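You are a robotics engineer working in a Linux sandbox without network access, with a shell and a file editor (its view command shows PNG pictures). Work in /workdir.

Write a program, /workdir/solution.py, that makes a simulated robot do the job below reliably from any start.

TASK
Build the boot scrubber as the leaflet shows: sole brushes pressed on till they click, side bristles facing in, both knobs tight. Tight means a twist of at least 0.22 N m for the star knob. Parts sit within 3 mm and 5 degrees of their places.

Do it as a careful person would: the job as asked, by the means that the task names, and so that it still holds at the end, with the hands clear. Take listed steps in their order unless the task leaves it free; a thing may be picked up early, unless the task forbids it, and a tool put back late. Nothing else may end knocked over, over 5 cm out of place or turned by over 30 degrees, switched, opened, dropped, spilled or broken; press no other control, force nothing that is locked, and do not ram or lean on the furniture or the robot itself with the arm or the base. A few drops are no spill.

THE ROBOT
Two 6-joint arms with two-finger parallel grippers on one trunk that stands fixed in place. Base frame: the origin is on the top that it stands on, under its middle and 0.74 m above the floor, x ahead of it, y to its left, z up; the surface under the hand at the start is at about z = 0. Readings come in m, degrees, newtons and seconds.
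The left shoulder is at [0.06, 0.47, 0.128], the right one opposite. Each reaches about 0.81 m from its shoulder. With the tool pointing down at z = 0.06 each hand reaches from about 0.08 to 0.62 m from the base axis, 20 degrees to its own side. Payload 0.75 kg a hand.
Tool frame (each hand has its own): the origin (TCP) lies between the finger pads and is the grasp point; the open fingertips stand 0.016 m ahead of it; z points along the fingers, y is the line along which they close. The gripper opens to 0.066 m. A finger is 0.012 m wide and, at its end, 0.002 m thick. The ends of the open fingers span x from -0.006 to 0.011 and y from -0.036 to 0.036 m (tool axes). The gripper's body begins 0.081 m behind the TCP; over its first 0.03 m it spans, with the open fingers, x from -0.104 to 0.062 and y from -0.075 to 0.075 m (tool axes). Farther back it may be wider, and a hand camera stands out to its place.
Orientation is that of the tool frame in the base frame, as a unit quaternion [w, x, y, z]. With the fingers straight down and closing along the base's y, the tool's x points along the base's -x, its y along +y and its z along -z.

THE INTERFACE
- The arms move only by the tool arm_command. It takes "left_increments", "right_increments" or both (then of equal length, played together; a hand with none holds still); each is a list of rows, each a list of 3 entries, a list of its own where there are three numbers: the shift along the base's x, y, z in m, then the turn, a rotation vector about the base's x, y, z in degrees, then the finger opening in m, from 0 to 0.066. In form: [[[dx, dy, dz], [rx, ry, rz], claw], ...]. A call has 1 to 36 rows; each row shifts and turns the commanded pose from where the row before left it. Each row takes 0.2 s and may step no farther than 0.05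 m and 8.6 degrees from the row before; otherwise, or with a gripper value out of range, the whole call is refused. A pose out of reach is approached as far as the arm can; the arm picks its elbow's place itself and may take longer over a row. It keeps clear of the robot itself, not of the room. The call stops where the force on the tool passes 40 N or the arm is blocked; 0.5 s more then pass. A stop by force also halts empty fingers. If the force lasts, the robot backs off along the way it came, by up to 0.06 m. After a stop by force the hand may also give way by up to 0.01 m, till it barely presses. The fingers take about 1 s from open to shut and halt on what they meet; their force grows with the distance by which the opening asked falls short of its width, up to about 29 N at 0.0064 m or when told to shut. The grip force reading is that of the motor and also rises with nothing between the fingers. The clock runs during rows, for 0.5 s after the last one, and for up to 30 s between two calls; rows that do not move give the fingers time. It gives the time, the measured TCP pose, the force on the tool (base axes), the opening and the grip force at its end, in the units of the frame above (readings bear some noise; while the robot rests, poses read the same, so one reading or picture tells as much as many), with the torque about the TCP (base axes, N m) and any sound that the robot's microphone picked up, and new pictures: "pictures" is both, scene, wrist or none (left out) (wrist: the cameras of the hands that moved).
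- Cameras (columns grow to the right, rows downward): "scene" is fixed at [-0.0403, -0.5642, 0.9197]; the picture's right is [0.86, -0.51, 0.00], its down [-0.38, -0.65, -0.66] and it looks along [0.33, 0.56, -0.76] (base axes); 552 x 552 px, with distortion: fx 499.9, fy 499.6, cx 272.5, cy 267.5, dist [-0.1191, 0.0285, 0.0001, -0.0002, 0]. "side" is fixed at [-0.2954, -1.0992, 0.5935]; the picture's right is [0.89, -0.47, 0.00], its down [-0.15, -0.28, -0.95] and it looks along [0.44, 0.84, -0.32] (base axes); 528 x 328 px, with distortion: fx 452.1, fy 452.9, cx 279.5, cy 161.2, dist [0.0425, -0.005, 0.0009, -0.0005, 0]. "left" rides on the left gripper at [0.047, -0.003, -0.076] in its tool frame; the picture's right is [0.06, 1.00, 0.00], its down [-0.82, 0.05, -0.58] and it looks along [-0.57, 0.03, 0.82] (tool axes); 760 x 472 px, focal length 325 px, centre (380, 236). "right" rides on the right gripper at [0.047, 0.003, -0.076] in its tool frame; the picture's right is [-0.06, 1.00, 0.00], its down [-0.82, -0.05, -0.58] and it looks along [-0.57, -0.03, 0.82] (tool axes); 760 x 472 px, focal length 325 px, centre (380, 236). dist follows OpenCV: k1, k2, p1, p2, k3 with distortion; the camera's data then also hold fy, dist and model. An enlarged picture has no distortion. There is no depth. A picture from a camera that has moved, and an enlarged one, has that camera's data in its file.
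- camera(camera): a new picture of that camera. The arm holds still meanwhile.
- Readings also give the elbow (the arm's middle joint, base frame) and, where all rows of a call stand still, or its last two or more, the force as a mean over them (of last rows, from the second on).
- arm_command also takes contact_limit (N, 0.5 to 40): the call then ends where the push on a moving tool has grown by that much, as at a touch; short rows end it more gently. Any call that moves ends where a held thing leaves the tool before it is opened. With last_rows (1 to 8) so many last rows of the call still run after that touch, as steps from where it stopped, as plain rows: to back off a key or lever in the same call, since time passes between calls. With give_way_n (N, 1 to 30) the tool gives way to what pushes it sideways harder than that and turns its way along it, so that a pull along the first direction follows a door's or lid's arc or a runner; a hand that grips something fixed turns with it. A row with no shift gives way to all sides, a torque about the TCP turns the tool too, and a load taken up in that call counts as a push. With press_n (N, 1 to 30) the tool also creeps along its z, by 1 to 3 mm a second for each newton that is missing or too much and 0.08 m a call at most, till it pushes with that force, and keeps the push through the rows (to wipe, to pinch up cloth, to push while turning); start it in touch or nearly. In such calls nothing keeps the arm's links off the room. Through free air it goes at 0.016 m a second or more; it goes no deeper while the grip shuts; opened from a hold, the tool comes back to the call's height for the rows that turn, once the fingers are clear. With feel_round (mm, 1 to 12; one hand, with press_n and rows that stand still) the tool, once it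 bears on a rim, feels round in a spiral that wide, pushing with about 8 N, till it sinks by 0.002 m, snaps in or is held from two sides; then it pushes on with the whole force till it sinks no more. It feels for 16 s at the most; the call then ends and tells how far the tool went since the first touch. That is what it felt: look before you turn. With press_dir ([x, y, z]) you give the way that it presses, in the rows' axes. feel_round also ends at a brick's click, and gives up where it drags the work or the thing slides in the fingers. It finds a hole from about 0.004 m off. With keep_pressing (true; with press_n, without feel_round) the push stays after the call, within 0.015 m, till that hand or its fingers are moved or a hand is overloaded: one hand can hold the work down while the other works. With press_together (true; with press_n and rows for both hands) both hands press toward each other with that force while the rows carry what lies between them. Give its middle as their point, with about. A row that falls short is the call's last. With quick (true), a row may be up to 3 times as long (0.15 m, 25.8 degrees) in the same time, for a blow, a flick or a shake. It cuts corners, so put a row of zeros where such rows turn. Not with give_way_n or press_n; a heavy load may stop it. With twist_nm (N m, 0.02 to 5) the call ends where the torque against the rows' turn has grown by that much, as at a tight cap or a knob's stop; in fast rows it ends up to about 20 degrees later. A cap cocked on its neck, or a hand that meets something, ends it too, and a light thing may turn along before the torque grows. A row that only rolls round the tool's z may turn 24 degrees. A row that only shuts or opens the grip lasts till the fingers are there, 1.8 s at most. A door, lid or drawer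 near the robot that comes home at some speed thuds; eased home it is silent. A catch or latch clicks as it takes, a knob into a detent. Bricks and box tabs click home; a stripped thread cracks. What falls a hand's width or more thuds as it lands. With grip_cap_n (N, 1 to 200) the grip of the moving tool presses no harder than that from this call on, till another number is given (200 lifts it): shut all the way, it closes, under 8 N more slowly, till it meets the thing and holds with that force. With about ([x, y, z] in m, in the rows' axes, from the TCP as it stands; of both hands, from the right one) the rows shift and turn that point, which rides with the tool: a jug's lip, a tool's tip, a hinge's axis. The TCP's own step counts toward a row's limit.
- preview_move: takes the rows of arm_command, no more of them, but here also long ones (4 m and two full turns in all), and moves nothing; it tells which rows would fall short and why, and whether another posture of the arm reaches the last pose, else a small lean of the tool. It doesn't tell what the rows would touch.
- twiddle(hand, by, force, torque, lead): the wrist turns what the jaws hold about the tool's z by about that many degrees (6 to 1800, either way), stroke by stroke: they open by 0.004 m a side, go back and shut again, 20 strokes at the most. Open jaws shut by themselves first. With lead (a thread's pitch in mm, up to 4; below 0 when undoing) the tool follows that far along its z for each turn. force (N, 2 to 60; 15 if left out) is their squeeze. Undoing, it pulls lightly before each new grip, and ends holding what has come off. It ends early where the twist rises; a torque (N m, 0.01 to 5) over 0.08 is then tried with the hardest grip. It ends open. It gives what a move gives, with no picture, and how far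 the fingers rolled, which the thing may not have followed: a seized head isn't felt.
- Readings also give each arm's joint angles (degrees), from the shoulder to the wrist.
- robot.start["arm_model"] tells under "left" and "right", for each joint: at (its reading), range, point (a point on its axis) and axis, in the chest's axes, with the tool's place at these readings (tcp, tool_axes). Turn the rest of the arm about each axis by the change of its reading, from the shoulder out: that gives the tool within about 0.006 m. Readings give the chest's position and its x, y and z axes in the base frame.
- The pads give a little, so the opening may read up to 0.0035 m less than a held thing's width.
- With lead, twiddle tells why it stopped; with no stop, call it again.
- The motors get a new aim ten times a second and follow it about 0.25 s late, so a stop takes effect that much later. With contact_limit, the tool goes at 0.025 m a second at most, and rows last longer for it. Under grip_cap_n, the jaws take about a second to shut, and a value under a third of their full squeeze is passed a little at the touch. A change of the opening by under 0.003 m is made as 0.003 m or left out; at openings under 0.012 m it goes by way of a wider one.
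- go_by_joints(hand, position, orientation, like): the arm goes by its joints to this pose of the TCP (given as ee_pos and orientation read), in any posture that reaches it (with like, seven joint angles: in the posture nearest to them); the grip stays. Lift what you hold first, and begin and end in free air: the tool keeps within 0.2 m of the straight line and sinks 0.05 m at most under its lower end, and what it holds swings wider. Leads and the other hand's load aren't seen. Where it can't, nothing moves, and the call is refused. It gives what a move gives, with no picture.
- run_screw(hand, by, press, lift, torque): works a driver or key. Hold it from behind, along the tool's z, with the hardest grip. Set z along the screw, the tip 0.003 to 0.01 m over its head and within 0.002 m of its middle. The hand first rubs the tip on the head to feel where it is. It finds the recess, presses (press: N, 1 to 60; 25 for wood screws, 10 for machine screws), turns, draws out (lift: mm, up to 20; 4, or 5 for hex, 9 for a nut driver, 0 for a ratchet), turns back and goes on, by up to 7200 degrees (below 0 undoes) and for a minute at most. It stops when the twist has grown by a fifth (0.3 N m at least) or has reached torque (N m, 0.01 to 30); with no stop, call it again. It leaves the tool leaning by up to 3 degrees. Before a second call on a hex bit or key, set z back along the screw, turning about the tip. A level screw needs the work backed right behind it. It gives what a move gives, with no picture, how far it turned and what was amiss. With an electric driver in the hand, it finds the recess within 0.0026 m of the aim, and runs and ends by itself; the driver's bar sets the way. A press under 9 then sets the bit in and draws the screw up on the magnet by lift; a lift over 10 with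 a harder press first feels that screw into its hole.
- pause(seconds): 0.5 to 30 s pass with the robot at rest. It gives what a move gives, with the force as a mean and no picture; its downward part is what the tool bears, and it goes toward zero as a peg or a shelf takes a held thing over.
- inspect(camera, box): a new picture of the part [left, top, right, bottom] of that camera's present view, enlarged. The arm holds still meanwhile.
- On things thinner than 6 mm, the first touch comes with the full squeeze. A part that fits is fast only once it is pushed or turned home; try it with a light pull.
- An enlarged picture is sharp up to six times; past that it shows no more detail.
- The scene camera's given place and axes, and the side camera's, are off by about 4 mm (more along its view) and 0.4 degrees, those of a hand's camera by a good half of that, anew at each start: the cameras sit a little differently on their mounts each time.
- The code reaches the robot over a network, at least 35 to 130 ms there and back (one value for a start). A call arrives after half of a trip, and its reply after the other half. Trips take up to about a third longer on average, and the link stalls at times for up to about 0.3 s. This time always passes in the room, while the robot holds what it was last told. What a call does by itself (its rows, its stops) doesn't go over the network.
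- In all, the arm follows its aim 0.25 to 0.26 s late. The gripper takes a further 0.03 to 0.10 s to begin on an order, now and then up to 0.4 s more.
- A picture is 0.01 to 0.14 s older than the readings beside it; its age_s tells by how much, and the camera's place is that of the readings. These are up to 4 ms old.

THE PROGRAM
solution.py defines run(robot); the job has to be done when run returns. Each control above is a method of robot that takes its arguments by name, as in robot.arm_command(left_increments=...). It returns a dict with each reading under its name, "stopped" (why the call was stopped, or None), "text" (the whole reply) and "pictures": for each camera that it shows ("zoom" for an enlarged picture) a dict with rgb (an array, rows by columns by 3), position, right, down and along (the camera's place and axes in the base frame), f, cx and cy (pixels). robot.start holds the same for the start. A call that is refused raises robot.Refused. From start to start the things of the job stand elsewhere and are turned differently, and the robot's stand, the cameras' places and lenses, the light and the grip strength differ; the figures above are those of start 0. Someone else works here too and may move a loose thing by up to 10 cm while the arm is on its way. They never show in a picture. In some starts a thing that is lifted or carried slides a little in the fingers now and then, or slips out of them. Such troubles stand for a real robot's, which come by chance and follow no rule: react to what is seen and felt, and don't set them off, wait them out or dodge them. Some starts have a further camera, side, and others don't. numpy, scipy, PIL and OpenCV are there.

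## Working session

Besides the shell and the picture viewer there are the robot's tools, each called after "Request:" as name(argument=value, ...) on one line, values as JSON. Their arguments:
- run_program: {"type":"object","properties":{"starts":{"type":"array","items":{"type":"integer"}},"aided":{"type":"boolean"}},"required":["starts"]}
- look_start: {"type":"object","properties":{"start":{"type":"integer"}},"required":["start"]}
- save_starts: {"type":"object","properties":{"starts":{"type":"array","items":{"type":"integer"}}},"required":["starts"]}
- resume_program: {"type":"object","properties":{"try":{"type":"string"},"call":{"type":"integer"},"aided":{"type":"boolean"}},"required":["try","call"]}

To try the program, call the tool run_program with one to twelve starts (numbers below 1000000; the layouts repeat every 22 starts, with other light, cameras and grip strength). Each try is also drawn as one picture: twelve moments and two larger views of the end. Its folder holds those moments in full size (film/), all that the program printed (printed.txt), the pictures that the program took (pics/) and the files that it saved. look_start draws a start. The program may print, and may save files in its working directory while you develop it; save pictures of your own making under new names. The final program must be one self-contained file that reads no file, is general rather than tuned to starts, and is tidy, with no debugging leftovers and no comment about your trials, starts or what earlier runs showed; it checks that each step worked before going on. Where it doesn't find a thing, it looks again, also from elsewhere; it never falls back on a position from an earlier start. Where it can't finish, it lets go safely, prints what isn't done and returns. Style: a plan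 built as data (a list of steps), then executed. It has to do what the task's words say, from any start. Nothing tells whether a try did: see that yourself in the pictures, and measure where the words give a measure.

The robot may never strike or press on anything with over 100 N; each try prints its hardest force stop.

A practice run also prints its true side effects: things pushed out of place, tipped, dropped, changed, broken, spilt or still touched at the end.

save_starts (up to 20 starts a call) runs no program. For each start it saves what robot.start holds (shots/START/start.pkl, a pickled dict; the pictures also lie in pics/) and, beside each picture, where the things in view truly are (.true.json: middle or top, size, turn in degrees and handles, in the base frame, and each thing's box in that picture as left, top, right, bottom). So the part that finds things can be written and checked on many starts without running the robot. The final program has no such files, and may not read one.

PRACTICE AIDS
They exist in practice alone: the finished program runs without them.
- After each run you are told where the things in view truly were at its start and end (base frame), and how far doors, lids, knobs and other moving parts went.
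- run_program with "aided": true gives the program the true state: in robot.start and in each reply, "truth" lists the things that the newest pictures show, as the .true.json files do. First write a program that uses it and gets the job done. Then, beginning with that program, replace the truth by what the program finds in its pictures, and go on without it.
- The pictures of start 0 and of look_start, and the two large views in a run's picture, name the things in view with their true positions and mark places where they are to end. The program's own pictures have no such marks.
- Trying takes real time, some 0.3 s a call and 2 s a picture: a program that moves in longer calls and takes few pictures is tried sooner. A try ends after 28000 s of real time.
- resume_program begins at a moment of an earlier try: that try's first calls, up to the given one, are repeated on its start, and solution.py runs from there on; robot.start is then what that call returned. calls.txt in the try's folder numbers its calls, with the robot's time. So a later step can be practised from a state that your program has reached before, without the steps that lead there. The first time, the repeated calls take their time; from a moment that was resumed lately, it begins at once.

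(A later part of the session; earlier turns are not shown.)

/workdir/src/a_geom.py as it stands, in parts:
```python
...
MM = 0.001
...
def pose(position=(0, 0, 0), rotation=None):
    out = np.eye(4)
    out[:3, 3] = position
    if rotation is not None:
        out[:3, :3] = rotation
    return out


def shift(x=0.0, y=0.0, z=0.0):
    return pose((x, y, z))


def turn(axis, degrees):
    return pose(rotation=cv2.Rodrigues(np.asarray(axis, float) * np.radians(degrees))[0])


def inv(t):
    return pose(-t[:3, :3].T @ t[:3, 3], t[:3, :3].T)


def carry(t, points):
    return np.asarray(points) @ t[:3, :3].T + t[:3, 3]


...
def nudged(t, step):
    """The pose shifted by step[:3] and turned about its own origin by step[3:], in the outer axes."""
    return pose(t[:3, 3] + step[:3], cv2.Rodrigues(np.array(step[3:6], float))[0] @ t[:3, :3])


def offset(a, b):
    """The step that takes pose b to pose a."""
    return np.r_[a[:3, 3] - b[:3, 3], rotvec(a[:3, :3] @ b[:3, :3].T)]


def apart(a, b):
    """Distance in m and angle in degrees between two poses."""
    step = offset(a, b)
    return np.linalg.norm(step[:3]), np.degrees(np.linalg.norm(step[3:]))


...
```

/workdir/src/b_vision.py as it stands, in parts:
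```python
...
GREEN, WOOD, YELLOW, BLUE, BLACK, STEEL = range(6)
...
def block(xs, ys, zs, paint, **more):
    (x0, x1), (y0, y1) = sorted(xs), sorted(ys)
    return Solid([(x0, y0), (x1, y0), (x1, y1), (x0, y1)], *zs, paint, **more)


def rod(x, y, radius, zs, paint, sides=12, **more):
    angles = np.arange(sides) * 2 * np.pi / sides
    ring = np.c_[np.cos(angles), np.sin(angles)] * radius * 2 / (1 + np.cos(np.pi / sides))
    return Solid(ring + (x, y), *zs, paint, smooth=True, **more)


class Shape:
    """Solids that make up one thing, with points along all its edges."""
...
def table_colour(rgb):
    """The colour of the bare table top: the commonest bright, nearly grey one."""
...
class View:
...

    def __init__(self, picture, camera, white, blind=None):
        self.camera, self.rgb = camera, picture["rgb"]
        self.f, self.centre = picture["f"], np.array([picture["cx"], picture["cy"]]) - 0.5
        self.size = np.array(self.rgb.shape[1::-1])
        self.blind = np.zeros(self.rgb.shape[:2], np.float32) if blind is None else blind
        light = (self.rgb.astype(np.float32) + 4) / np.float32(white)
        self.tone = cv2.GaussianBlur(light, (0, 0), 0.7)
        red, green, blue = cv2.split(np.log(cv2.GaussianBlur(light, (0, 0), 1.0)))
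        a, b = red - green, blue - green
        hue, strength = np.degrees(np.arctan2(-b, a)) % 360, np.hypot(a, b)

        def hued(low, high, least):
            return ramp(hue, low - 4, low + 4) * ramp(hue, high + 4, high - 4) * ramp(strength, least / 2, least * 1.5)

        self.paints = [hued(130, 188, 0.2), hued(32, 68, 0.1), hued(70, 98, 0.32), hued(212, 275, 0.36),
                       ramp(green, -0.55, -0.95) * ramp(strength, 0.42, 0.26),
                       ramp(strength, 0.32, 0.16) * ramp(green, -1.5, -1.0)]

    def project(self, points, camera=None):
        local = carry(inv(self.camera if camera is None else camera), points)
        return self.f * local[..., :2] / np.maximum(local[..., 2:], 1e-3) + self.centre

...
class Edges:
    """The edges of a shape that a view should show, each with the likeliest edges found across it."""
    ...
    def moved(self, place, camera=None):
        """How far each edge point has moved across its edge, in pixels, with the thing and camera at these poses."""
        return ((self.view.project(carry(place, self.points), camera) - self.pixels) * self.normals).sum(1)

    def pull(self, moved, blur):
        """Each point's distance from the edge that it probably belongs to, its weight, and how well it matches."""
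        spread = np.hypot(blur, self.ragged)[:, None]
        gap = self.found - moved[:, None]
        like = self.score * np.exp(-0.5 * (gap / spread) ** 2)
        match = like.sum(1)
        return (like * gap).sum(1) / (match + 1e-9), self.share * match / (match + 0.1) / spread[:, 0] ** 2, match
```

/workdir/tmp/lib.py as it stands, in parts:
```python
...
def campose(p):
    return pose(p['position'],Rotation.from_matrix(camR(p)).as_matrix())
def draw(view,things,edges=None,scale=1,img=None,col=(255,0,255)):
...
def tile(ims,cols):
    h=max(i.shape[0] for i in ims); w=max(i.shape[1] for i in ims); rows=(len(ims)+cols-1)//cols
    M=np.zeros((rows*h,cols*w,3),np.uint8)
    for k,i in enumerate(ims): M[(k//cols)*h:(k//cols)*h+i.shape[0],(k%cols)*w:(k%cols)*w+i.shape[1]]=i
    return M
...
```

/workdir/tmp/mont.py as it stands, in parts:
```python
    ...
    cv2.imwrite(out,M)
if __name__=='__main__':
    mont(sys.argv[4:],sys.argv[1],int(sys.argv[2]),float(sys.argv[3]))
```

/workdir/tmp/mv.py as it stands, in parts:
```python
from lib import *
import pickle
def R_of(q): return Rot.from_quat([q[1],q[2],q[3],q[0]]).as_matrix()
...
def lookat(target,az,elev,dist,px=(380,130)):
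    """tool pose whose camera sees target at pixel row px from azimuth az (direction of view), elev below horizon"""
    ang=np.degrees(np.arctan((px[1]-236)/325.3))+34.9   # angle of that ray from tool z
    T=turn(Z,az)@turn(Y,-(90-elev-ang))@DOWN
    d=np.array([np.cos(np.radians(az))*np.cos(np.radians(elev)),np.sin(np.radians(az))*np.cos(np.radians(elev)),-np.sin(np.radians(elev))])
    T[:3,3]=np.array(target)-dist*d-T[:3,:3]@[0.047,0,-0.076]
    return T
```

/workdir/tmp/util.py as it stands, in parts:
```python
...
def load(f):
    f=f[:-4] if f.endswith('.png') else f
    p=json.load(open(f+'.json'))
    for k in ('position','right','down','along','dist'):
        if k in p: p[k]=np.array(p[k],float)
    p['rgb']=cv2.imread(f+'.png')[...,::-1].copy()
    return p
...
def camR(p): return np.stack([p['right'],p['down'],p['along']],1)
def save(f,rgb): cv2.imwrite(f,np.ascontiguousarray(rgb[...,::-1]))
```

```bash
cd /workdir/tmp; cat > t5.py <<'EOF'
from mv import *
Q,TR,cams,MOUNT=pickle.load(open('cal.pkl','rb'))
def fk(q,S=(0.06,0.47,0.128),sg=-1):
    T=shift(*S)@turn(Z,sg*q[0]); fr=[T]
    T=T@turn(Y,q[1]); fr.append(T)
    T=T@shift(0.06,0,0.3)@turn(Y,q[2]-90); fr.append(T)
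    T=T@shift(0.2,0,0)@turn(X,sg*q[3]); fr.append(T)
    T=T@shift(0.1,0,0)@turn(Y,q[4]); fr.append(T)
    T=T@shift(0.2,0,0)@turn(X,sg*q[5]); fr.append(T)
    return T@turn(Y,90),fr
AX=[-Z,Y,Y,-X,Y,-X]
def grav(q):
    T,fr=fk(q); ms=[(1,0.8,(0.02,0,0.2)),(2,0.4,(0.11,0,0)),(3,0.4,(0.05,0,0)),(4,0.12,(0.04,0,0)),(5,0.6,(-0.08,0,0))]
    return np.array([sum(np.cross(carry(fr[l],c)-fr[j][:3,3],-Z*9.81*m)@(fr[j][:3,:3]@AX[j]) for l,m,c in ms if l>=j) for j in range(6)])
def ik_fix(q,T):
    return least_squares(lambda x: offset(fk(x)[0],T)*[1,1,1,.2,.2,.2],q).x
Q2=[ik_fix(q,T) for q,T in zip(Q,TR)]
G=[grav(q) for q in Q2]
print(np.array(G).round(2)[:5])
def run(use,label):
    def res(x,raw=False):
        x=x*use; out=[]
        Fo=shift(.318,.105,0)@nudged(np.eye(4),np.r_[x[12:15]*1e-3,np.radians(x[15:18])])@shift(-.318,-.105,0)
        for q,g,c in zip(Q2,G,cams):
            T=fk(q+x[:6]+x[18:24]*g+x[24:30]*np.tanh(g/.05))[0]@nudged(MOUNT,np.r_[x[6:9]*1e-3,np.radians(x[9:12])])
            o=offset(Fo@c@inv(MOUNT),T@inv(MOUNT)); out.append(np.r_[o[:3]*1e3,np.degrees(o[3:])])
        out=np.array(out)
        if raw: return out
        return np.r_[(out/[.4,.4,.4,.1,.1,.1]).ravel(),x/np.r_[[3]*6,[3]*3,[.4]*3,[1,1,1,.3,.3,.5],[1]*6,[.5]*6]]
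    r=least_squares(res,np.zeros(30)); x=r.x*use; o=res(r.x,True)
    print(label,'rms',o.std(0).round(2)); print(' off',x[:6].round(2),'mount',x[6:12].round(2),'frame',x[12:18].round(2),'\n compl',x[18:24].round(2),'lash',x[24:30].round(2)); return o
u=np.zeros(30); u[:18]=1; u[15:17]=0; run(u,'offsets')
u[18:24]=1; run(u,'+sag')
u[24:]=1; o=run(u,'+lash')
u[:]=1; o=run(u,'+tilt')
for q,r,g in zip(Q,o,G): print(q,r.round(2),g.round(2))
EOF
python3 t5.py
```

```text
[[ 0.    7.36  3.16 -0.13 -0.12 -0.  ]
 [ 0.    5.42  3.55  0.12  0.03 -0.  ]
 [ 0.    5.03  3.57  0.01  0.05 -0.  ]
 [ 0.    4.81  3.6  -0.1   0.07 -0.  ]
 [ 0.    7.54  3.08  0.08 -0.15  0.  ]]
offsets rms [0.33 0.51 0.26 0.1  0.16 0.17]
 off [ 0.92  0.15 -0.12 -3.03  1.04  1.02] mount [-3.16 -1.57  0.8   0.1  -0.07  0.01] frame [-1.92  2.14 -0.14  0.    0.    0.67] 
 compl [ 0.  0. -0.  0.  0.  0.] lash [0. 0. 0. 0. 0. 0.]
+sag rms [0.32 0.5  0.27 0.11 0.12 0.17]
 off [ 0.92 -0.03 -0.51 -3.01  1.13  1.01] mount [-3.15 -1.56  2.24  0.1  -0.06  0.01] frame [-2.16  2.49 -1.08  0.    0.    0.66] 
 compl [-0.    0.02  0.11  0.81  0.63  0.  ] lash [0. 0. 0. 0. 0. 0.]
+lash rms [0.34 0.48 0.27 0.1  0.12 0.17]
 off [ 0.92 -0.02 -0.6  -3.01  1.12  1.03] mount [-3.15 -1.56  2.2   0.09 -0.05  0.01] frame [-2.15  2.47 -1.04 -0.   -0.    0.68] 
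 compl [-0.    0.02  0.14  0.99  1.15  0.  ] lash [-0.   -0.   -0.02 -0.03 -0.09  0.  ]
+tilt rms [0.34 0.48 0.28 0.11 0.12 0.17]
 off [ 0.92 -0.13 -0.63 -3.    1.07  1.02] mount [-3.14 -1.56  2.3   0.09 -0.07  0.01] frame [-1.7   1.83  0.09 -0.18 -0.12  0.68] 
 compl [0.   0.01 0.15 0.98 1.09 0.  ] lash [-0.   -0.   -0.02 -0.05 -0.08  0.  ]
[ 47.5  33.3  35.9  12.7 120.6  53.1] [ 0.35 -0.23  0.16 -0.07  0.06  0.  ] [ 0.    7.36  3.16 -0.13 -0.12 -0.  ]
[68.6  8.  77.9 -9.2 92.1 67.6] [-0.4  -0.16 -0.06  0.14 -0.17 -0.06] [ 0.    5.42  3.55  0.12  0.03 -0.  ]
[56.9  4.  81.3 -0.7 91.2 11.9] [-0.39 -0.47  0.04  0.17 -0.05  0.02] [ 0.    5.03  3.57  0.01  0.05 -0.  ]
[ 44.1   1.6  85.5   7.6  87.5 -45.9] [-0.23 -0.12  0.06 -0.12 -0.12 -0.01] [ 0.    4.81  3.6  -0.1   0.07 -0.  ]
[ 58.7  36.8  29.6  -7.7 125.1 -35.4] [-0.45  0.52 -0.41 -0.01  0.17  0.07] [ 0.    7.54  3.08  0.08 -0.15  0.  ]
[ 43.2  17.8  63.5   7.4 101.2 -90.5] [ 0.29 -0.33 -0.39 -0.07  0.01  0.  ] [ 0.    6.31  3.46 -0.1  -0.03  0.  ]
[  53.4   18.9   58.3   -2.3  102.4 -127. ] [ 0.29 -0.08  0.15 -0.03 -0.02 -0.05] [ 0.    6.39  3.45  0.03  0.   -0.  ]
[ 53.7  18.   61.6  -1.5 104.7 -37.1] [ 0.08 -0.24 -0.01  0.04  0.05  0.02] [ 0.    6.28  3.42  0.02 -0.06  0.  ]
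[ 54.9  18.   61.2   2.5 104.3  55.3] [ 0.26 -0.19  0.17 -0.   -0.02  0.01] [ 0.    6.28  3.42 -0.03 -0.05 -0.  ]
[ 59.7  22.7  52.8  -2.1 106.4 118.9] [ 0.56  0.12  0.31 -0.02  0.19  0.13] [ 0.    6.69  3.39  0.03 -0.03 -0.  ]
[ 50.    9.5  74.1   6.5  90.4 140.2] [ 0.56  0.02  0.17 -0.13  0.16  0.03] [ 0.    5.61  3.59 -0.08  0.08  0.  ]
[59.6  2.  84.1 -0.5 94.6 59.5] [-0.21  1.15  0.03  0.02 -0.   -0.03] [ 0.    4.76  3.51  0.01 -0.01 -0.  ]
[59.  11.7 80.7 -0.5 88.3 58.9] [-0.84  1.11  0.71 -0.18 -0.05 -0.1 ] [ 0.    5.77  3.52  0.01 -0.01 -0.  ]
[ 51.7  19.9  71.   15.1 101.3  53.3] [ 0.04  0.09 -0.2  -0.04 -0.36  0.01] [ 0.    6.41  3.37 -0.19 -0.15  0.  ]
[ 45.8  30.3  58.9  26.1 114.3  51.9] [-0.14 -0.36  0.38 -0.01 -0.07 -0.1 ] [ 0.    7.17  3.23 -0.3  -0.27  0.  ]
[53.   9.8 89.   0.3 82.9  8.3] [ 0.06 -0.73 -0.03  0.17  0.19  0.45] [ 0.    5.52  3.47 -0.   -0.02 -0.  ]
[ 48.8   9.3  89.5   0.7  82.8 -41.2] [-0.21  0.12 -0.17  0.06 -0.03  0.14] [ 0.    5.48  3.47 -0.01 -0.02 -0.  ]
[ 45.9  11.7  84.5   0.7  84.8 -88.8] [-0.09  0.2  -0.55  0.01 -0.02  0.27] [ 0.    5.75  3.5  -0.01 -0.01  0.  ]
[  48.2   26.1   63.3    0.4   92.4 -131.4] [-0.14 -0.96  0.05  0.27 -0.04 -0.02] [ 0.    7.1   3.51 -0.01 -0.02 -0.  ]
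[ 48.6   9.7  89.1   0.8  83.2 -42.1] [ 0.21 -0.07 -0.29  0.01  0.05 -0.06] [ 0.    5.5   3.47 -0.01 -0.03  0.  ]
[59.6 11.6 88.3 -0.3 80.6 59.1] [-0.06  0.31 -0.34 -0.11 -0.13 -0.34] [ 0.    5.71  3.47  0.   -0.01 -0.  ]
[ 61.3  19.5  73.1  -0.7  88.3 106.1] [-0.22  0.71 -0.04 -0.14 -0.01 -0.37] [ 0.    6.52  3.52  0.01 -0.01 -0.  ]
[ 58.7  28.5  58.9  -0.8  93.7 147.9] [ 0.6  -0.24  0.18 -0.05  0.1  -0.19] [ 0.    7.32  3.51  0.01 -0.02  0.  ]
[62.3 11.8 89.8 -0.4 79.9 62.7] [ 0.25 -0.35 -0.24  0.08 -0.03  0.29] [ 0.    5.7   3.44  0.01 -0.02  0.  ]
[62.3 12.8 99.3 -0.4 67.4 62.4] [ 0.11 -0.1   0.29  0.08  0.02 -0.02] [ 0.    5.63  3.28  0.    0.01 -0.  ]
```

```bash
cd /workdir; cat > src/d_kin.py <<'EOF'


# ---------------------------------------------------------------- the arms' kinematics

UPPER_ARM, FOREARM, HAND = np.array([0.06, 0.0, 0.3]), 0.3, 0.2
JOINT_LOW, JOINT_HIGH = np.array([-175, -104, 2, -175, -105, -175]), np.array([175, 70, 178, 175, 126, 175])
DOWN = turn(Y, 180)


class Linkage:
    """Waist, shoulder, elbow, forearm roll, wrist pitch and wrist roll of one arm, in degrees."""

    def __init__(self, shoulder):
        self.shoulder = np.array(shoulder, float)
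        self.mirror = -np.sign(shoulder[1])

    def links(self, q):
        """Poses of the upper arm, the forearm and the tool."""
        upper = pose(self.shoulder) @ turn(Z, self.mirror * q[0]) @ turn(Y, q[1])
        fore = upper @ pose(UPPER_ARM) @ turn(Y, q[2] - 90)
        wrist = fore @ shift(FOREARM) @ turn(X, self.mirror * q[3]) @ turn(Y, q[4])
        return upper, fore, wrist @ shift(HAND) @ turn(X, self.mirror * q[5]) @ turn(Y, 90)

    def tool(self, q):
        return self.links(q)[2]

    def joints(self, tool, near=None):
        """The joint angles for a pose of the tool, nearest to those given; None where it is out of reach."""
        x, y, z = tool[:3, 3] - HAND * tool[:3, 2] - self.shoulder
        out, length = np.hypot(x, y), np.linalg.norm(UPPER_ARM)
        bend = (out ** 2 + z ** 2 - length ** 2 - FOREARM ** 2) / (2 * length * FOREARM)
        if abs(bend) > 1:
            return None
        bend, crank = np.arccos(bend), np.arctan2(UPPER_ARM[0], UPPER_ARM[2])
        lean = np.arctan2(out, z) - np.arctan2(FOREARM * np.sin(bend), length + FOREARM * np.cos(bend))
        q = np.degrees([self.mirror * np.arctan2(y, x), lean - crank, bend + crank])
        m = (turn(Z, self.mirror * q[0]) @ turn(Y, q[1] + q[2] - 90)).T[:3, :3] @ (tool @ turn(Y, -90))[:3, :3]
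        options = []
        for s in (1, -1):
            wrist = np.degrees([self.mirror * np.arctan2(s * m[1, 0], -s * m[2, 0]), s * np.arccos(np.clip(m[0, 0], -1, 1)),
                                self.mirror * np.arctan2(s * m[0, 1], s * m[0, 2])])
            options.append(np.r_[q, wrist])
        if near is None:
            return options[0]
        options = [near + (o - near + 180) % 360 - 180 for o in options]
        return min(options, key=lambda o: np.abs(o - near).sum())
EOF
cd tmp; cat > t6.py <<'EOF'
from mv import *
L=Linkage((0.06,0.47,0.128))
q=np.array([30,10,80,20,70,-50.]); print(L.joints(L.tool(q)), Linkage((.06,-.47,.128)).joints(Linkage((.06,-.47,.128)).tool(q)))
log4=pickle.load(open('/workdir/runs/004_start2/log.pkl','rb'))
prev=None
for tag,r,p,R in log4:
    qc=L.joints(pose(p,R)); qr=np.delete(r['left_joint angles'],2); 
    if prev is not None: print('%-8s'%tag,'dcmd',(qc-prev[0]).round(2),'dread',(qr-prev[1]).round(1),'lag',(qc-qr).round(2))
    prev=qc,qr
s,log=pickle.load(open('/workdir/runs/005_start2/log.pkl','rb'))
L=Linkage((0.06,-0.47,0.128));prev=None
for tag,r,c in log:
    if tag=='blue' and 'right_ee_pos' in r:
        qc=L.joints(c['right']); qr=np.delete(r['right_joint angles'],2)
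        if prev is not None: print('%-8s'%tag,'dcmd',(qc-prev[0]).round(2),'lag',(qc-qr).round(2))
        prev=qc,qr
EOF
python3 t6.py | sed 's/  */ /g'
```

```text
[ 30. 10. 80. 20. 70. -50.] [ 30. 10. 80. 20. 70. -50.]
zero dcmd [0. 0. 0. 0. 0. 0.] dread [ 0.2 0.2 -0.4 0. 0. 0.1] lag [-0.5 0.33 -1. 0.5 0.17 -0.3 ]
step01 dcmd [-0.13 0.1 -0.13 -0. 0.02 -0.13] dread [0. 0.1 0. 0. 0. 0. ] lag [-0.63 0.33 -1.13 0.5 0.19 -0.43]
step01 dcmd [-0.13 0.1 -0.13 -0. 0.03 -0.13] dread [-0.2 0. -0.1 0. 0. 0. ] lag [-0.56 0.43 -1.15 0.5 0.22 -0.56]
step01 dcmd [-0.13 0.1 -0.13 -0. 0.03 -0.13] dread [-0.1 0.2 -0.2 0. 0. -0.2] lag [-0.6 0.34 -1.08 0.5 0.24 -0.5 ]
step01 dcmd [-0.13 0.1 -0.13 -0. 0.03 -0.13] dread [-0.1 0. -0.1 0. 0. -0.1] lag [-0.63 0.44 -1.11 0.5 0.27 -0.53]
step01 dcmd [-0.13 0.1 -0.13 -0. 0.03 -0.13] dread [-0.2 0.2 -0.3 0. 0. -0.2] lag [-0.56 0.34 -0.94 0.5 0.3 -0.46]
step0-1 dcmd [ 0.13 -0.1 0.13 0. -0.03 0.13] dread [0. 0. 0. 0. 0. 0.] lag [-0.43 0.24 -0.81 0.5 0.27 -0.33]
step0-1 dcmd [ 0.13 -0.1 0.13 0. -0.03 0.13] dread [ 0. 0. -0.1 0. 0. 0. ] lag [-0.3 0.14 -0.58 0.5 0.24 -0.2 ]
step0-1 dcmd [ 0.13 -0.1 0.13 0. -0.03 0.13] dread [0.1 0. 0. 0. 0. 0. ] lag [-0.26 0.03 -0.45 0.5 0.22 -0.06]
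step0-1 dcmd [ 0.13 -0.1 0.13 0. -0.03 0.13] dread [0. 0. 0. 0. 0. 0.1] lag [-0.13 -0.07 -0.33 0.5 0.19 -0.03]
step0-1 dcmd [ 0.13 -0.1 0.13 0. -0.02 0.13] dread [0.3 0. 0. 0. 0. 0.3] lag [-0.3 -0.17 -0.2 0.5 0.17 -0.2 ]
step11 dcmd [-0.08 -0.17 0.21 -0. -0.04 -0.08] dread [0. 0. 0. 0. 0.1 0. ] lag [-0.38 -0.34 0.01 0.5 0.03 -0.28]
step11 dcmd [-0.08 -0.17 0.21 -0. -0.04 -0.08] dread [0. 0. 0.1 0. 0. 0. ] lag [-0.46 -0.51 0.12 0.5 -0.01 -0.36]
step11 dcmd [-0.08 -0.17 0.21 -0. -0.04 -0.08] dread [-0.1 0. 0.5 0. 0. 0. ] lag [-0.44 -0.67 -0.17 0.5 -0.05 -0.44]
step11 dcmd [-0.08 -0.17 0.21 -0. -0.04 -0.08] dread [ 0. 0. 0. 0. 0. -0.1] lag [-0.52 -0.84 0.03 0.5 -0.09 -0.42]
step11 dcmd [-0.08 -0.17 0.21 -0. -0.04 -0.08] dread [-0.1 0. 0.1 0. -0.1 -0.1] lag [-0.5 -1.01 0.14 0.5 -0.03 -0.4 ]
step1-1 dcmd [ 0.08 0.17 -0.21 0. 0.04 0.08] dread [0. 0. 0.1 0. 0. 0. ] lag [-0.42 -0.84 -0.17 0.5 0.01 -0.32]
step1-1 dcmd [ 0.08 0.17 -0.21 0. 0.04 0.08] dread [0. 0. 0. 0. 0. 0.] lag [-0.34 -0.67 -0.37 0.5 0.05 -0.24]
step1-1 dcmd [ 0.08 0.17 -0.21 0. 0.04 0.08] dread [ 0. 0. -0.1 0. 0. 0. ] lag [-0.26 -0.51 -0.48 0.5 0.09 -0.16]
step1-1 dcmd [ 0.08 0.17 -0.21 0. 0.04 0.08] dread [0.2 0. 0. 0. 0. 0.2] lag [-0.38 -0.34 -0.69 0.5 0.13 -0.28]
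step1-1 dcmd [ 0.08 0.17 -0.21 0. 0.04 0.08] dread [0. 0. 0. 0. 0. 0.] lag [-0.3 -0.17 -0.9 0.5 0.17 -0.2 ]
step21 dcmd [ 0. 0.02 -0.21 0. 0.2 0. ] dread [ 0.1 0. -0.3 0. 0.2 0.1] lag [-0.4 -0.15 -0.81 0.5 0.17 -0.3 ]
step21 dcmd [ 0. 0.02 -0.21 0. 0.2 0. ] dread [ 0. 0. -0.1 0. 0. 0. ] lag [-0.4 -0.13 -0.93 0.5 0.36 -0.3 ]
step21 dcmd [ 0. 0.02 -0.21 0. 0.2 0. ] dread [ 0. 0. -0.3 0. 0.3 0. ] lag [-0.4 -0.12 -0.84 0.5 0.26 -0.3 ]
step21 dcmd [ 0. 0.02 -0.22 0. 0.2 0. ] dread [ 0. 0. -0.3 0. 0.3 0. ] lag [-0.4 -0.1 -0.76 0.5 0.15 -0.3 ]
step21 dcmd [ 0. 0.02 -0.22 0. 0.2 0. ] dread [ 0. 0. -0.1 0. 0. 0. ] lag [-0.4 -0.08 -0.87 0.5 0.35 -0.3 ]
step2-1 dcmd [ 0. -0.02 0.22 -0. -0.2 0. ] dread [0. 0. 0. 0. 0. 0.] lag [-0.4 -0.1 -0.66 0.5 0.15 -0.3 ]
step2-1 dcmd [ 0. -0.02 0.22 -0. -0.2 0. ] dread [0. 0. 0. 0. 0. 0.] lag [-0.4 -0.12 -0.44 0.5 -0.04 -0.3 ]
step2-1 dcmd [ 0. -0.02 0.21 -0. -0.2 0. ] dread [ 0. 0. 0. 0. -0.1 0. ] lag [-0.4 -0.13 -0.23 0.5 -0.14 -0.3 ]
step2-1 dcmd [ 0. -0.02 0.21 -0. -0.2 0. ] dread [ 0. 0. 0. 0. -0.1 0. ] lag [-0.4 -0.15 -0.01 0.5 -0.23 -0.3 ]
step2-1 dcmd [ 0. -0.02 0.21 -0. -0.2 0. ] dread [ 0. 0. 0.3 0. -0.4 0. ] lag [-0.4 -0.17 -0.1 0.5 -0.03 -0.3 ]
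v0 dcmd [-0.73 9.66 -3.26 -0. -6.4 -0.73] dread [-0.7 9. -2.1 0. -6.5 -0.7] lag [-0.43 0.5 -1.26 0.5 0.07 -0.33]
v1 dcmd [-7.27 8.31 -9.93 15.86 13.97 -5.55] dread [-7.3 8.2 -9.7 15.6 13. -5.6] lag [-0.4 0.6 -1.5 0.76 1.04 -0.27]
v2 dcmd [ -5.88 10.39 -12.16 11.01 12.97 -1.06] dread [ -5.9 10.4 -12.1 11. 13. -1.4] lag [-0.38 0.6 -1.56 0.77 1.01 0.06]
v3 dcmd [ 7.71 -22.69 31.41 -26.87 -32.27 -43.83] dread [ 7.2 -20.5 30.1 -25.8 -31.4 -43.6] lag [ 0.13 -1.59 -0.25 -0.3 0.14 -0.17]
v4 dcmd [ -4.04 -0.57 0.77 -0. -0.19 -49.04] dread [ -4.2 -0.5 0.5 0.4 -0.1 -49.5] lag [ 0.29 -1.67 0.02 -0.7 0.04 0.29]
v5 dcmd [ -3.11 3.89 -5.32 -0. 1.43 -48.11] dread [ -2.9 2.4 -5. 0. 2. -47.6] lag [ 0.07 -0.17 -0.3 -0.7 -0.53 -0.23]
v6 dcmd [ 2.4 13.6 -20.45 0. 6.85 -42.6 ] dread [ 2.3 14.4 -21.2 -0.3 7.6 -42.6] lag [ 0.17 -0.97 0.45 -0.4 -1.28 -0.23]
v7 dcmd [ 0.72 -17.49 25.77 0. -8.28 90.72] dread [ 0.4 -16.4 25.8 0.4 -9.2 89.3] lag [ 0.49 -2.07 0.42 -0.8 -0.36 1.19]
v8 dcmd [ 10.66 4.31 -2.06 0. -2.26 100.66] dread [ 11. 1.9 -0.8 -1.1 -2.6 101.2] lag [ 0.14 0.35 -0.83 0.3 -0.02 0.64]
v9 dcmd [ 1.45 7.55 -14.91 0. 7.36 46.45] dread [ 1.7 7.9 -15.2 -0.4 7.7 47. ] lag [-0.11 0. -0.54 0.7 -0.36 0.09]
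v10 dcmd [ -2.95 8.64 -13.7 -0. 5.06 42.05] dread [ -2.6 9. -14.2 -0.1 5.4 41.8] lag [-0.46 -0.36 -0.04 0.8 -0.69 0.34]
v11 dcmd [ 3.94 -18.02 31.17 0. -13.15 -86.06] dread [ 3.6 -16.7 30.9 0.4 -13.8 -85.2] lag [-0.12 -1.69 0.22 0.4 -0.04 -0.52]
v12 dcmd [ 0. 3.72 8.68 0. -12.4 0. ] dread [ 0. 1. 9.5 0. -12.5 -0.3] lag [-0.12 1.03 -0.6 0.4 0.07 -0.22]
blue dcmd [ 19.73 -10.23 11.22 -17.16 -11. 19.64] lag [-0.46 -1.45 0.33 0.43 -0.61 -0.41]
blue dcmd [ -1.38 -11.22 12.38 -1.09 -7.46 -45.98] lag [-0.64 -0.87 0. 0.54 -0.07 -0.79]
blue dcmd [-17.66 -5.26 6.19 11.55 -4.88 -64.83] lag [ 0.11 -0.84 0.1 -0.4 -0.04 0.18]
blue dcmd [ 14.16 31.71 -36.89 -12.19 30.23 15.19] lag [ 0.17 0.07 -0.29 -0.29 0.19 0.17]
blue dcmd [-12.16 -14.53 17.54 7.91 -17.58 -61.91] lag [ 0.01 -1.65 0.45 -0.58 -0.5 0.07]
```

```bash
cd /workdir/tmp; cat > t7.py <<'EOF'
from mv import *
def ortho(p,z=0,x=(-.2,.9),y=(-.75,.7),res=.002):
    xs=np.arange(x[1],x[0],-res); ys=np.arange(y[1],y[0],-res)
    P=np.stack(np.broadcast_arrays(xs[:,None],ys[None],z),-1).reshape(-1,3)
    L=(P-p['position'])@camR(p)
    K=np.array([[p['f'],0,p['cx']-.5],[0,p.get('fy',p['f']),p['cy']-.5],[0,0,1]])
    uv=cv2.projectPoints(L,np.zeros(3),np.zeros(3),K,p.get('dist',np.zeros(5)))[0].reshape(len(xs),len(ys),2).astype(np.float32)
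    im=cv2.remap(p['rgb'],uv,None,cv2.INTER_LINEAR)
    im=np.clip(im*1.3,0,255).astype(np.uint8)
    for v in np.arange(-.8,1,.1):
        i=int(round((x[1]-v)/res)); j=int(round((y[1]-v)/res))
        cv2.line(im,(0,i),(2000,i),(255,0,0) if abs(v)<.01 else (255,200,0),1); cv2.line(im,(j,0),(j,2000),(255,0,0) if abs(v)<.01 else (255,200,0),1)
        cv2.putText(im,'%.1f'%v,(0,i),0,.4,(255,255,255)); cv2.putText(im,'%.1f'%v,(j,12),0,.4,(255,255,255))
    return im
if __name__=='__main__':
    save('m1.png',tile([ortho(load(f'/workdir/shots/{s}/pics/000_scene')) for s in (4,7,9,20)],2))
EOF
python3 t7.py
```

```text
(no output)
```

View /workdir/tmp/m1.png

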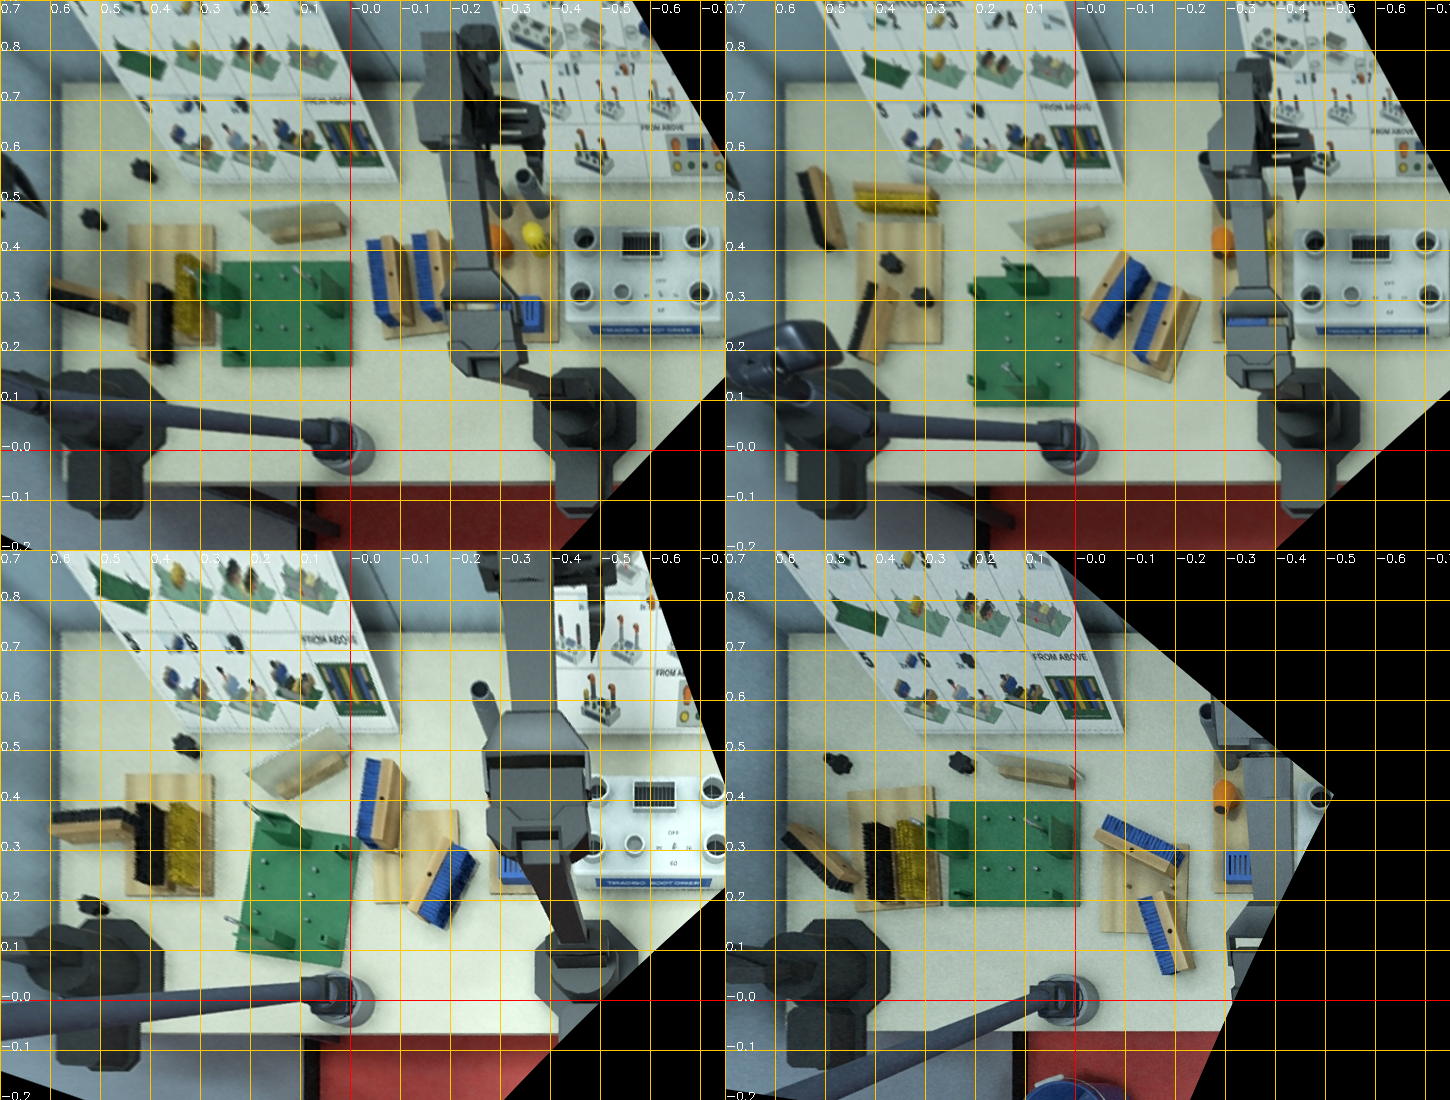

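```bash
cd /workdir; cat >> src/b_vision.py <<'EOF'


class Fit:
    """The pose of a shape that best suits some views, each of whose cameras may be off by its slack."""

    def __init__(self, shape, guess, views, doubt, others=(), reaches=(16, 8, 4)):
        self.place, self.cameras = guess, [v.camera for v in views]
        firmness = np.concatenate([spread(*doubt)] + [spread(*v.slack) for v in views]) ** -2
        for reach in reaches:
            self.edges = [Edges(v.seen_from(c), shape, self.place, others, reach) for v, c in zip(views, self.cameras)]
            for blur in np.geomspace(reach / 2, max(reach / 8, 0.6), 5):
                away = np.concatenate([offset(self.place, guess)] +
                                      [offset(c, v.camera) for c, v in zip(self.cameras, views)])
                normal, drive, self.matches = np.diag(firmness), -firmness * away, []
                for k, (edges, camera) in enumerate(zip(self.edges, self.cameras)):
                    gap, weight, match = edges.pull(edges.moved(self.place, camera), blur)
                    weight = weight * (np.where(edges.inner == edges.outer, 0.1, 1.0) if reach > 10 else 1.0)
                    slopes, own = edges.slopes(self.place, camera), np.r_[0:6, 6 * k + 6:6 * k + 12]
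                    normal[np.ix_(own, own)] += slopes.T @ (weight[:, None] * slopes)
                    drive[own] += slopes.T @ (weight * gap)
                    self.matches.append(match > 0.1)
                step = np.linalg.solve(normal, drive).reshape(-1, 6)
                self.place = nudged(self.place, step[0])
                self.cameras = [nudged(c, s) for c, s in zip(self.cameras, step[1:])]
        self.covariance = np.linalg.inv(normal)[:6, :6]
        shares = np.concatenate([e.share for e in self.edges])
        self.support = shares @ np.concatenate(self.matches)
        self.quality = self.support / (shares.sum() + 5)


def spread(mm, degrees):
    """Six standard deviations from one or three in mm and one or three in degrees."""
    return np.r_[np.broadcast_to(mm, 3) * MM, np.radians(np.broadcast_to(degrees, 3))]
EOF
python3 - <<'EOF'
import re
f='/workdir/src/b_vision.py'; s=open(f).read()
s=s.replace('''    def pull(self, moved, blur):''','''    def slopes(self, place, camera):
        """How those distances grow with small steps of the thing (six columns) and of the camera (six more)."""
        points = carry(place, self.points)
        local = carry(inv(camera), points)
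        flat = (self.normals * local[:, :2]).sum(1) / local[:, 2]
        way = (np.c_[self.normals, -flat] * self.view.f / local[:, 2:]) @ camera[:3, :3].T
        return np.c_[way, np.cross(points - place[:3, 3], way), -way, -np.cross(points - camera[:3, 3], way)]

    def pull(self, moved, blur):''')
s=s.replace('''    def __init__(self, picture, camera, white, blind=None):
        self.camera, self.rgb = camera, picture["rgb"]''','''    def __init__(self, picture, camera, white, blind=None, slack=(0.6, 0.15)):
        self.camera, self.rgb, self.slack = camera, picture["rgb"], slack''')
s=s.replace('''    def project(self, points, camera=None):''','''    def seen_from(self, camera, slack=None):
        other = copy.copy(self)
        other.camera, other.slack = camera, slack or self.slack
        return other

    def project(self, points, camera=None):''')
open(f,'w').write(s)
f='/workdir/src/a_geom.py'; s=open(f).read(); s='import copy\n\n'+s; open(f,'w').write(s)
EOF
cat > src/c_parts.py <<'EOF'


# ---------------------------------------------------------------- the kit, in mm

PLATE_TOP, PIN_TOP, POST_TOP, PEDESTAL_TOP, STUD_TOP = 7.0, 19.0, 41.5, 58.0, 122.0
ROW_Y, PIN_GAP, STUD_X, SLOT_Y = 18.0, 50.0, 100.0, -88.0


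def frame_shape():
    solids = [block((-129.7, 129.7), (-104.8, 104.8), (1.5, PLATE_TOP), GREEN)]
    for s in (-1, 1):
        solids += [block((s * 89.7, s * 111.4), (ROW_Y - 29.7, ROW_Y + 29.7), (PLATE_TOP, PEDESTAL_TOP), GREEN),
                   block((s * 111.4, s * 116.3), (ROW_Y - 29.7, ROW_Y + 29.7), (PLATE_TOP, 75.7), GREEN),
                   block((s * 80.3, s * 97.7), (SLOT_Y - 8.8, SLOT_Y - 3.15), (PLATE_TOP, POST_TOP), GREEN),
                   block((s * 80.3, s * 97.7), (SLOT_Y + 3.15, SLOT_Y + 8.8), (PLATE_TOP, POST_TOP), GREEN),
                   block((s * 91.2, s * 97.7), (SLOT_Y - 3.15, SLOT_Y + 3.15), (PLATE_TOP, POST_TOP), GREEN),
                   rod(s * STUD_X, ROW_Y, 4, (106.5, 120.5), STEEL),
                   rod(s * STUD_X, ROW_Y, 4, (120.5, STUD_TOP), STEEL, taper=0.7)]
        solids += [rod(x, ROW_Y + s * PIN_GAP, 3.6, (PIN_TOP - 2, PIN_TOP), STEEL, taper=0.7, ragged=0.4)
                   for x in (-PIN_GAP, 0, PIN_GAP)]
    return Shape(solids)


FRAME = frame_shape()
EOF
cat > src/e_arm.py <<'EOF'


# ---------------------------------------------------------------- one arm

WIDE = 0.066
PLAY = np.array([0.4, 0.8, 0.45, 0.5, 0.2, 0.3])


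class Setback(Exception):
    """A move or a check went wrong; the step may be tried afresh."""


def camera_pose(picture):
    axes = np.stack([picture["right"], picture["down"], picture["along"]], 1)
    return pose(picture["position"], Rotation.from_matrix(axes).as_matrix())


def between(a, b, share):
    return nudged(a, share * offset(b, a))


class Arm:
    """Moves one arm by its true pose: the readings are put right by the calibration, the joints' play is taken up."""

    def __init__(self, robot, side):
        self.robot, self.side = robot, side
        model = robot.start["arm_model"][side]
        self.linkage = Linkage(np.add(robot.start["chest position"], model["point"][1]))
        self.zeros, self.mount = np.zeros(6), np.eye(4)
        self.play, self.lag, self.claw = PLAY.copy(), np.zeros(6), WIDE
        self.absorb(robot.start)
        picture = robot.start["pictures"][side]
        self.lens, self.white = inv(self.reading) @ camera_pose(picture), table_colour(picture["rgb"])
        self.focal, self.centre = picture["f"], np.array([picture["cx"], picture["cy"]]) - 0.5
        self.sightings, self.slack = [], (10.0, 3.0)

    def absorb(self, reply):
        def read(name):
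            return reply[f"{self.side}_{name}"]
        w, x, y, z = read("orientation")
        self.reading = pose(read("ee_pos"), Rotation.from_quat([x, y, z, w]).as_matrix())
        self.q = np.delete(read("joint angles"), 2)
        exact = self.linkage.joints(self.reading, self.q)
        if exact is not None and np.abs(exact - self.q).max() < 0.5:
            self.q = exact
        self.opening, self.force, self.reply = read("opening"), np.array(read("ft_force")), reply
        return reply

    def truly(self, q, reading, zeros=None):
        """The true pose of something on the hand, from its pose as read."""
        return self.linkage.tool(q + (self.zeros if zeros is None else zeros)) @ inv(self.linkage.tool(q)) @ reading

    @property
    def tool(self):
        return self.truly(self.q, self.reading)

    @property
    def joints(self):
        return self.q + self.zeros

    def calibrate(self, landmark, fixed):
        """Solves for the joints' zeros and the camera's seat from the sightings; gives the landmark's pose."""
        doubts = np.r_[[3.0] * 6, spread(3.0, 0.3), spread((30, 30, 0.5), (0.1, 0.1, 5)) * (0.01 if fixed else 1)]

        def misses(x):
            x = x * doubts
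            place, mount = nudged(landmark, x[12:]), nudged(np.eye(4), x[6:12])
            out = [weight @ offset(self.truly(q, camera, x[:6]) @ mount @ seen, place) for q, camera, seen, weight in self.sightings]
            return np.r_[np.concatenate(out), x / doubts]

        x = least_squares(misses, np.zeros(18), loss="soft_l1", f_scale=2.0).x
        self.misses = misses(x)[:-18].reshape(-1, 6)
        x = x * doubts
        self.zeros, self.mount = x[:6], nudged(np.eye(4), x[6:12])
        return nudged(landmark, x[12:])

    def line(self, target, start=None, pace=0.03):
        """Joint angles along the straight way to a pose, or None where that leaves the arm's range."""
        q = self.joints if start is None else start
        origin, way = self.linkage.tool(q), []
        distance, angle = apart(target, origin)
        count = int(max(distance / pace, angle / min(7.0, pace * 400))) + 1
        for k in range(1, count + 1):
            q = self.linkage.joints(between(origin, target, k / count), q)
            if q is None or (q < JOINT_LOW + 2).any() or (q > JOINT_HIGH - 2).any():
                return None
            way.append(q)
        return way

    def follow(self, way, claw=None, rest=1, **options):
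        """Runs through true joint angles, one row each."""
        self.claw = self.claw if claw is None else claw
        for first in range(0, len(way), 30):
            part = [q - self.zeros for q in way[first:first + 30]]
            before, old_lag = self.q, self.lag.copy()
            last, lag, aim, rows = before, old_lag, self.linkage.tool(before + old_lag), []
            for q in part:
                lag = np.where(np.abs(q - last) > 0.05, np.sign(q - last) * self.play, lag)
                last = np.where(np.abs(q - last) > 0.05, q, last)
                step = offset(self.linkage.tool(last + lag), aim)
                aim = nudged(aim, step)
                count = int(max(np.linalg.norm(step[:3]) / 0.049, np.degrees(np.linalg.norm(step[3:])) / 8.5)) + 1
                rows += [[(step[:3] / count).tolist(), np.degrees(step[3:] / count).tolist(), self.claw]] * count
            rows += [[[0, 0, 0], [0, 0, 0], self.claw]] * rest
            for start in range(0, len(rows), 36):
                reply = self.absorb(self.robot.arm_command(**{f"{self.side}_increments": rows[start:start + 36]}, **options))
                if reply["stopped"]:
                    self.lag = np.zeros(6)
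                    return reply
            self.lag = np.clip(last + lag - self.q, -self.play, self.play)
        return reply

    def go(self, target, pace=0.03, **options):
        way = self.line(target, pace=pace)
        if way is None:
            raise Setback("a pose is out of reach")
        return self.follow(way, **options)

    def picture(self, box=None):
        if box is None:
            return self.robot.camera(camera=self.side)["pictures"][self.side]
        return self.robot.inspect(camera=self.side, box=[int(v) for v in box])["pictures"]["zoom"]
EOF
cat > tmp/rec.py <<'EOF'
import pickle,time
class Rec:
    """records every call and reply (dev only)"""
    def __init__(s,robot): s.r=robot; s.start=robot.start; s.Refused=robot.Refused; s.log=[]; s.tag=''
    def __getattr__(s,n):
        f=getattr(s.r,n)
        def g(**kw):
            r=f(**kw); s.log.append((n,kw,r,s.tag)); return r
        return g
    def dump(s): pickle.dump((s.start,s.log),open('log.pkl','wb'))
EOF
cat > solution.py <<'EOF'
import sys; sys.path.insert(0,'/workdir/tmp')
from mv import *
from rec import Rec
def safe(arm,q):
    u,f,t=arm.linkage.links(q)
    return carry(u,[0,0,.3])[1]<0.545 and (q>JOINT_LOW+4).all() and (q<JOINT_HIGH-4).all()
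def jway(arm,q):
    q0=arm.joints; n=int(max(np.abs(q-q0).max()/6.5,apart(arm.linkage.tool(q),arm.tool)[0]/.035))+2
    return [q0+(q-q0)*k/n for k in range(1,n+1)]
def run(robot):
    t0=time.time()
    fr=[t for t in robot.start['truth'] if t['name']=='scrubber frame'][0]; c=np.array(fr['centre'])*[1,1,0]
    robot=Rec(robot)
    L,R=Arm(robot,'left'),Arm(robot,'right')
    for arm,views in ((L,[(-50,75,.3),(0,80,.28),(50,80,.27),(90,82,.27),(-20,88,.25),(-90,78,.27),(-140,75,.28),(-200,80,.27),(-110,88,.24),(-60,50,.3),(-30,55,.28),(-90,55,.3)]),
                      (R,[(65,50,.33),(30,55,.3),(100,55,.3),(70,65,.3),(0,60,.3),(130,60,.3),(60,35,.33),(80,42,.28)])):
        for az,el,d in views:
            q=arm.linkage.joints(lookat(c,az,el,d,(380,130)))
            if q is None or not safe(arm,q) or arm.linkage.tool(q)[2,3]<.16: print('skip',arm.side,az,el); continue
            robot.tag='cal'; r=arm.follow(jway(arm,q),pictures='wrist'); print(arm.side,az,el,(q-arm.q).round(2),r['stopped'])
        if arm is L:
            for k,p in enumerate([(0,0,.17),(.01,0,.165),(0,.02,.16),(.003,.02,.16),(.003,.017,.16)]):
                T=pose(c+p)@turn(Z,-60)@DOWN; robot.tag='settle'
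                for i in range(6):
                    arm.go(T,pace=.02,rest=2); e=offset(arm.tool,T); print(k,i,(e[:3]*1e3).round(1),np.degrees(e[3:]).round(2),(arm.linkage.joints(T)-arm.q).round(2))
            arm.follow(jway(arm,arm.linkage.joints(shift(.33,.38,.25)@DOWN)))
    robot.dump(); print('real',time.time()-t0,robot.log[-1][2]['time'])
EOF
sed -i 's/^import pickle$/import pickle,time/' tmp/mv.py
```

```text
(no output)
```

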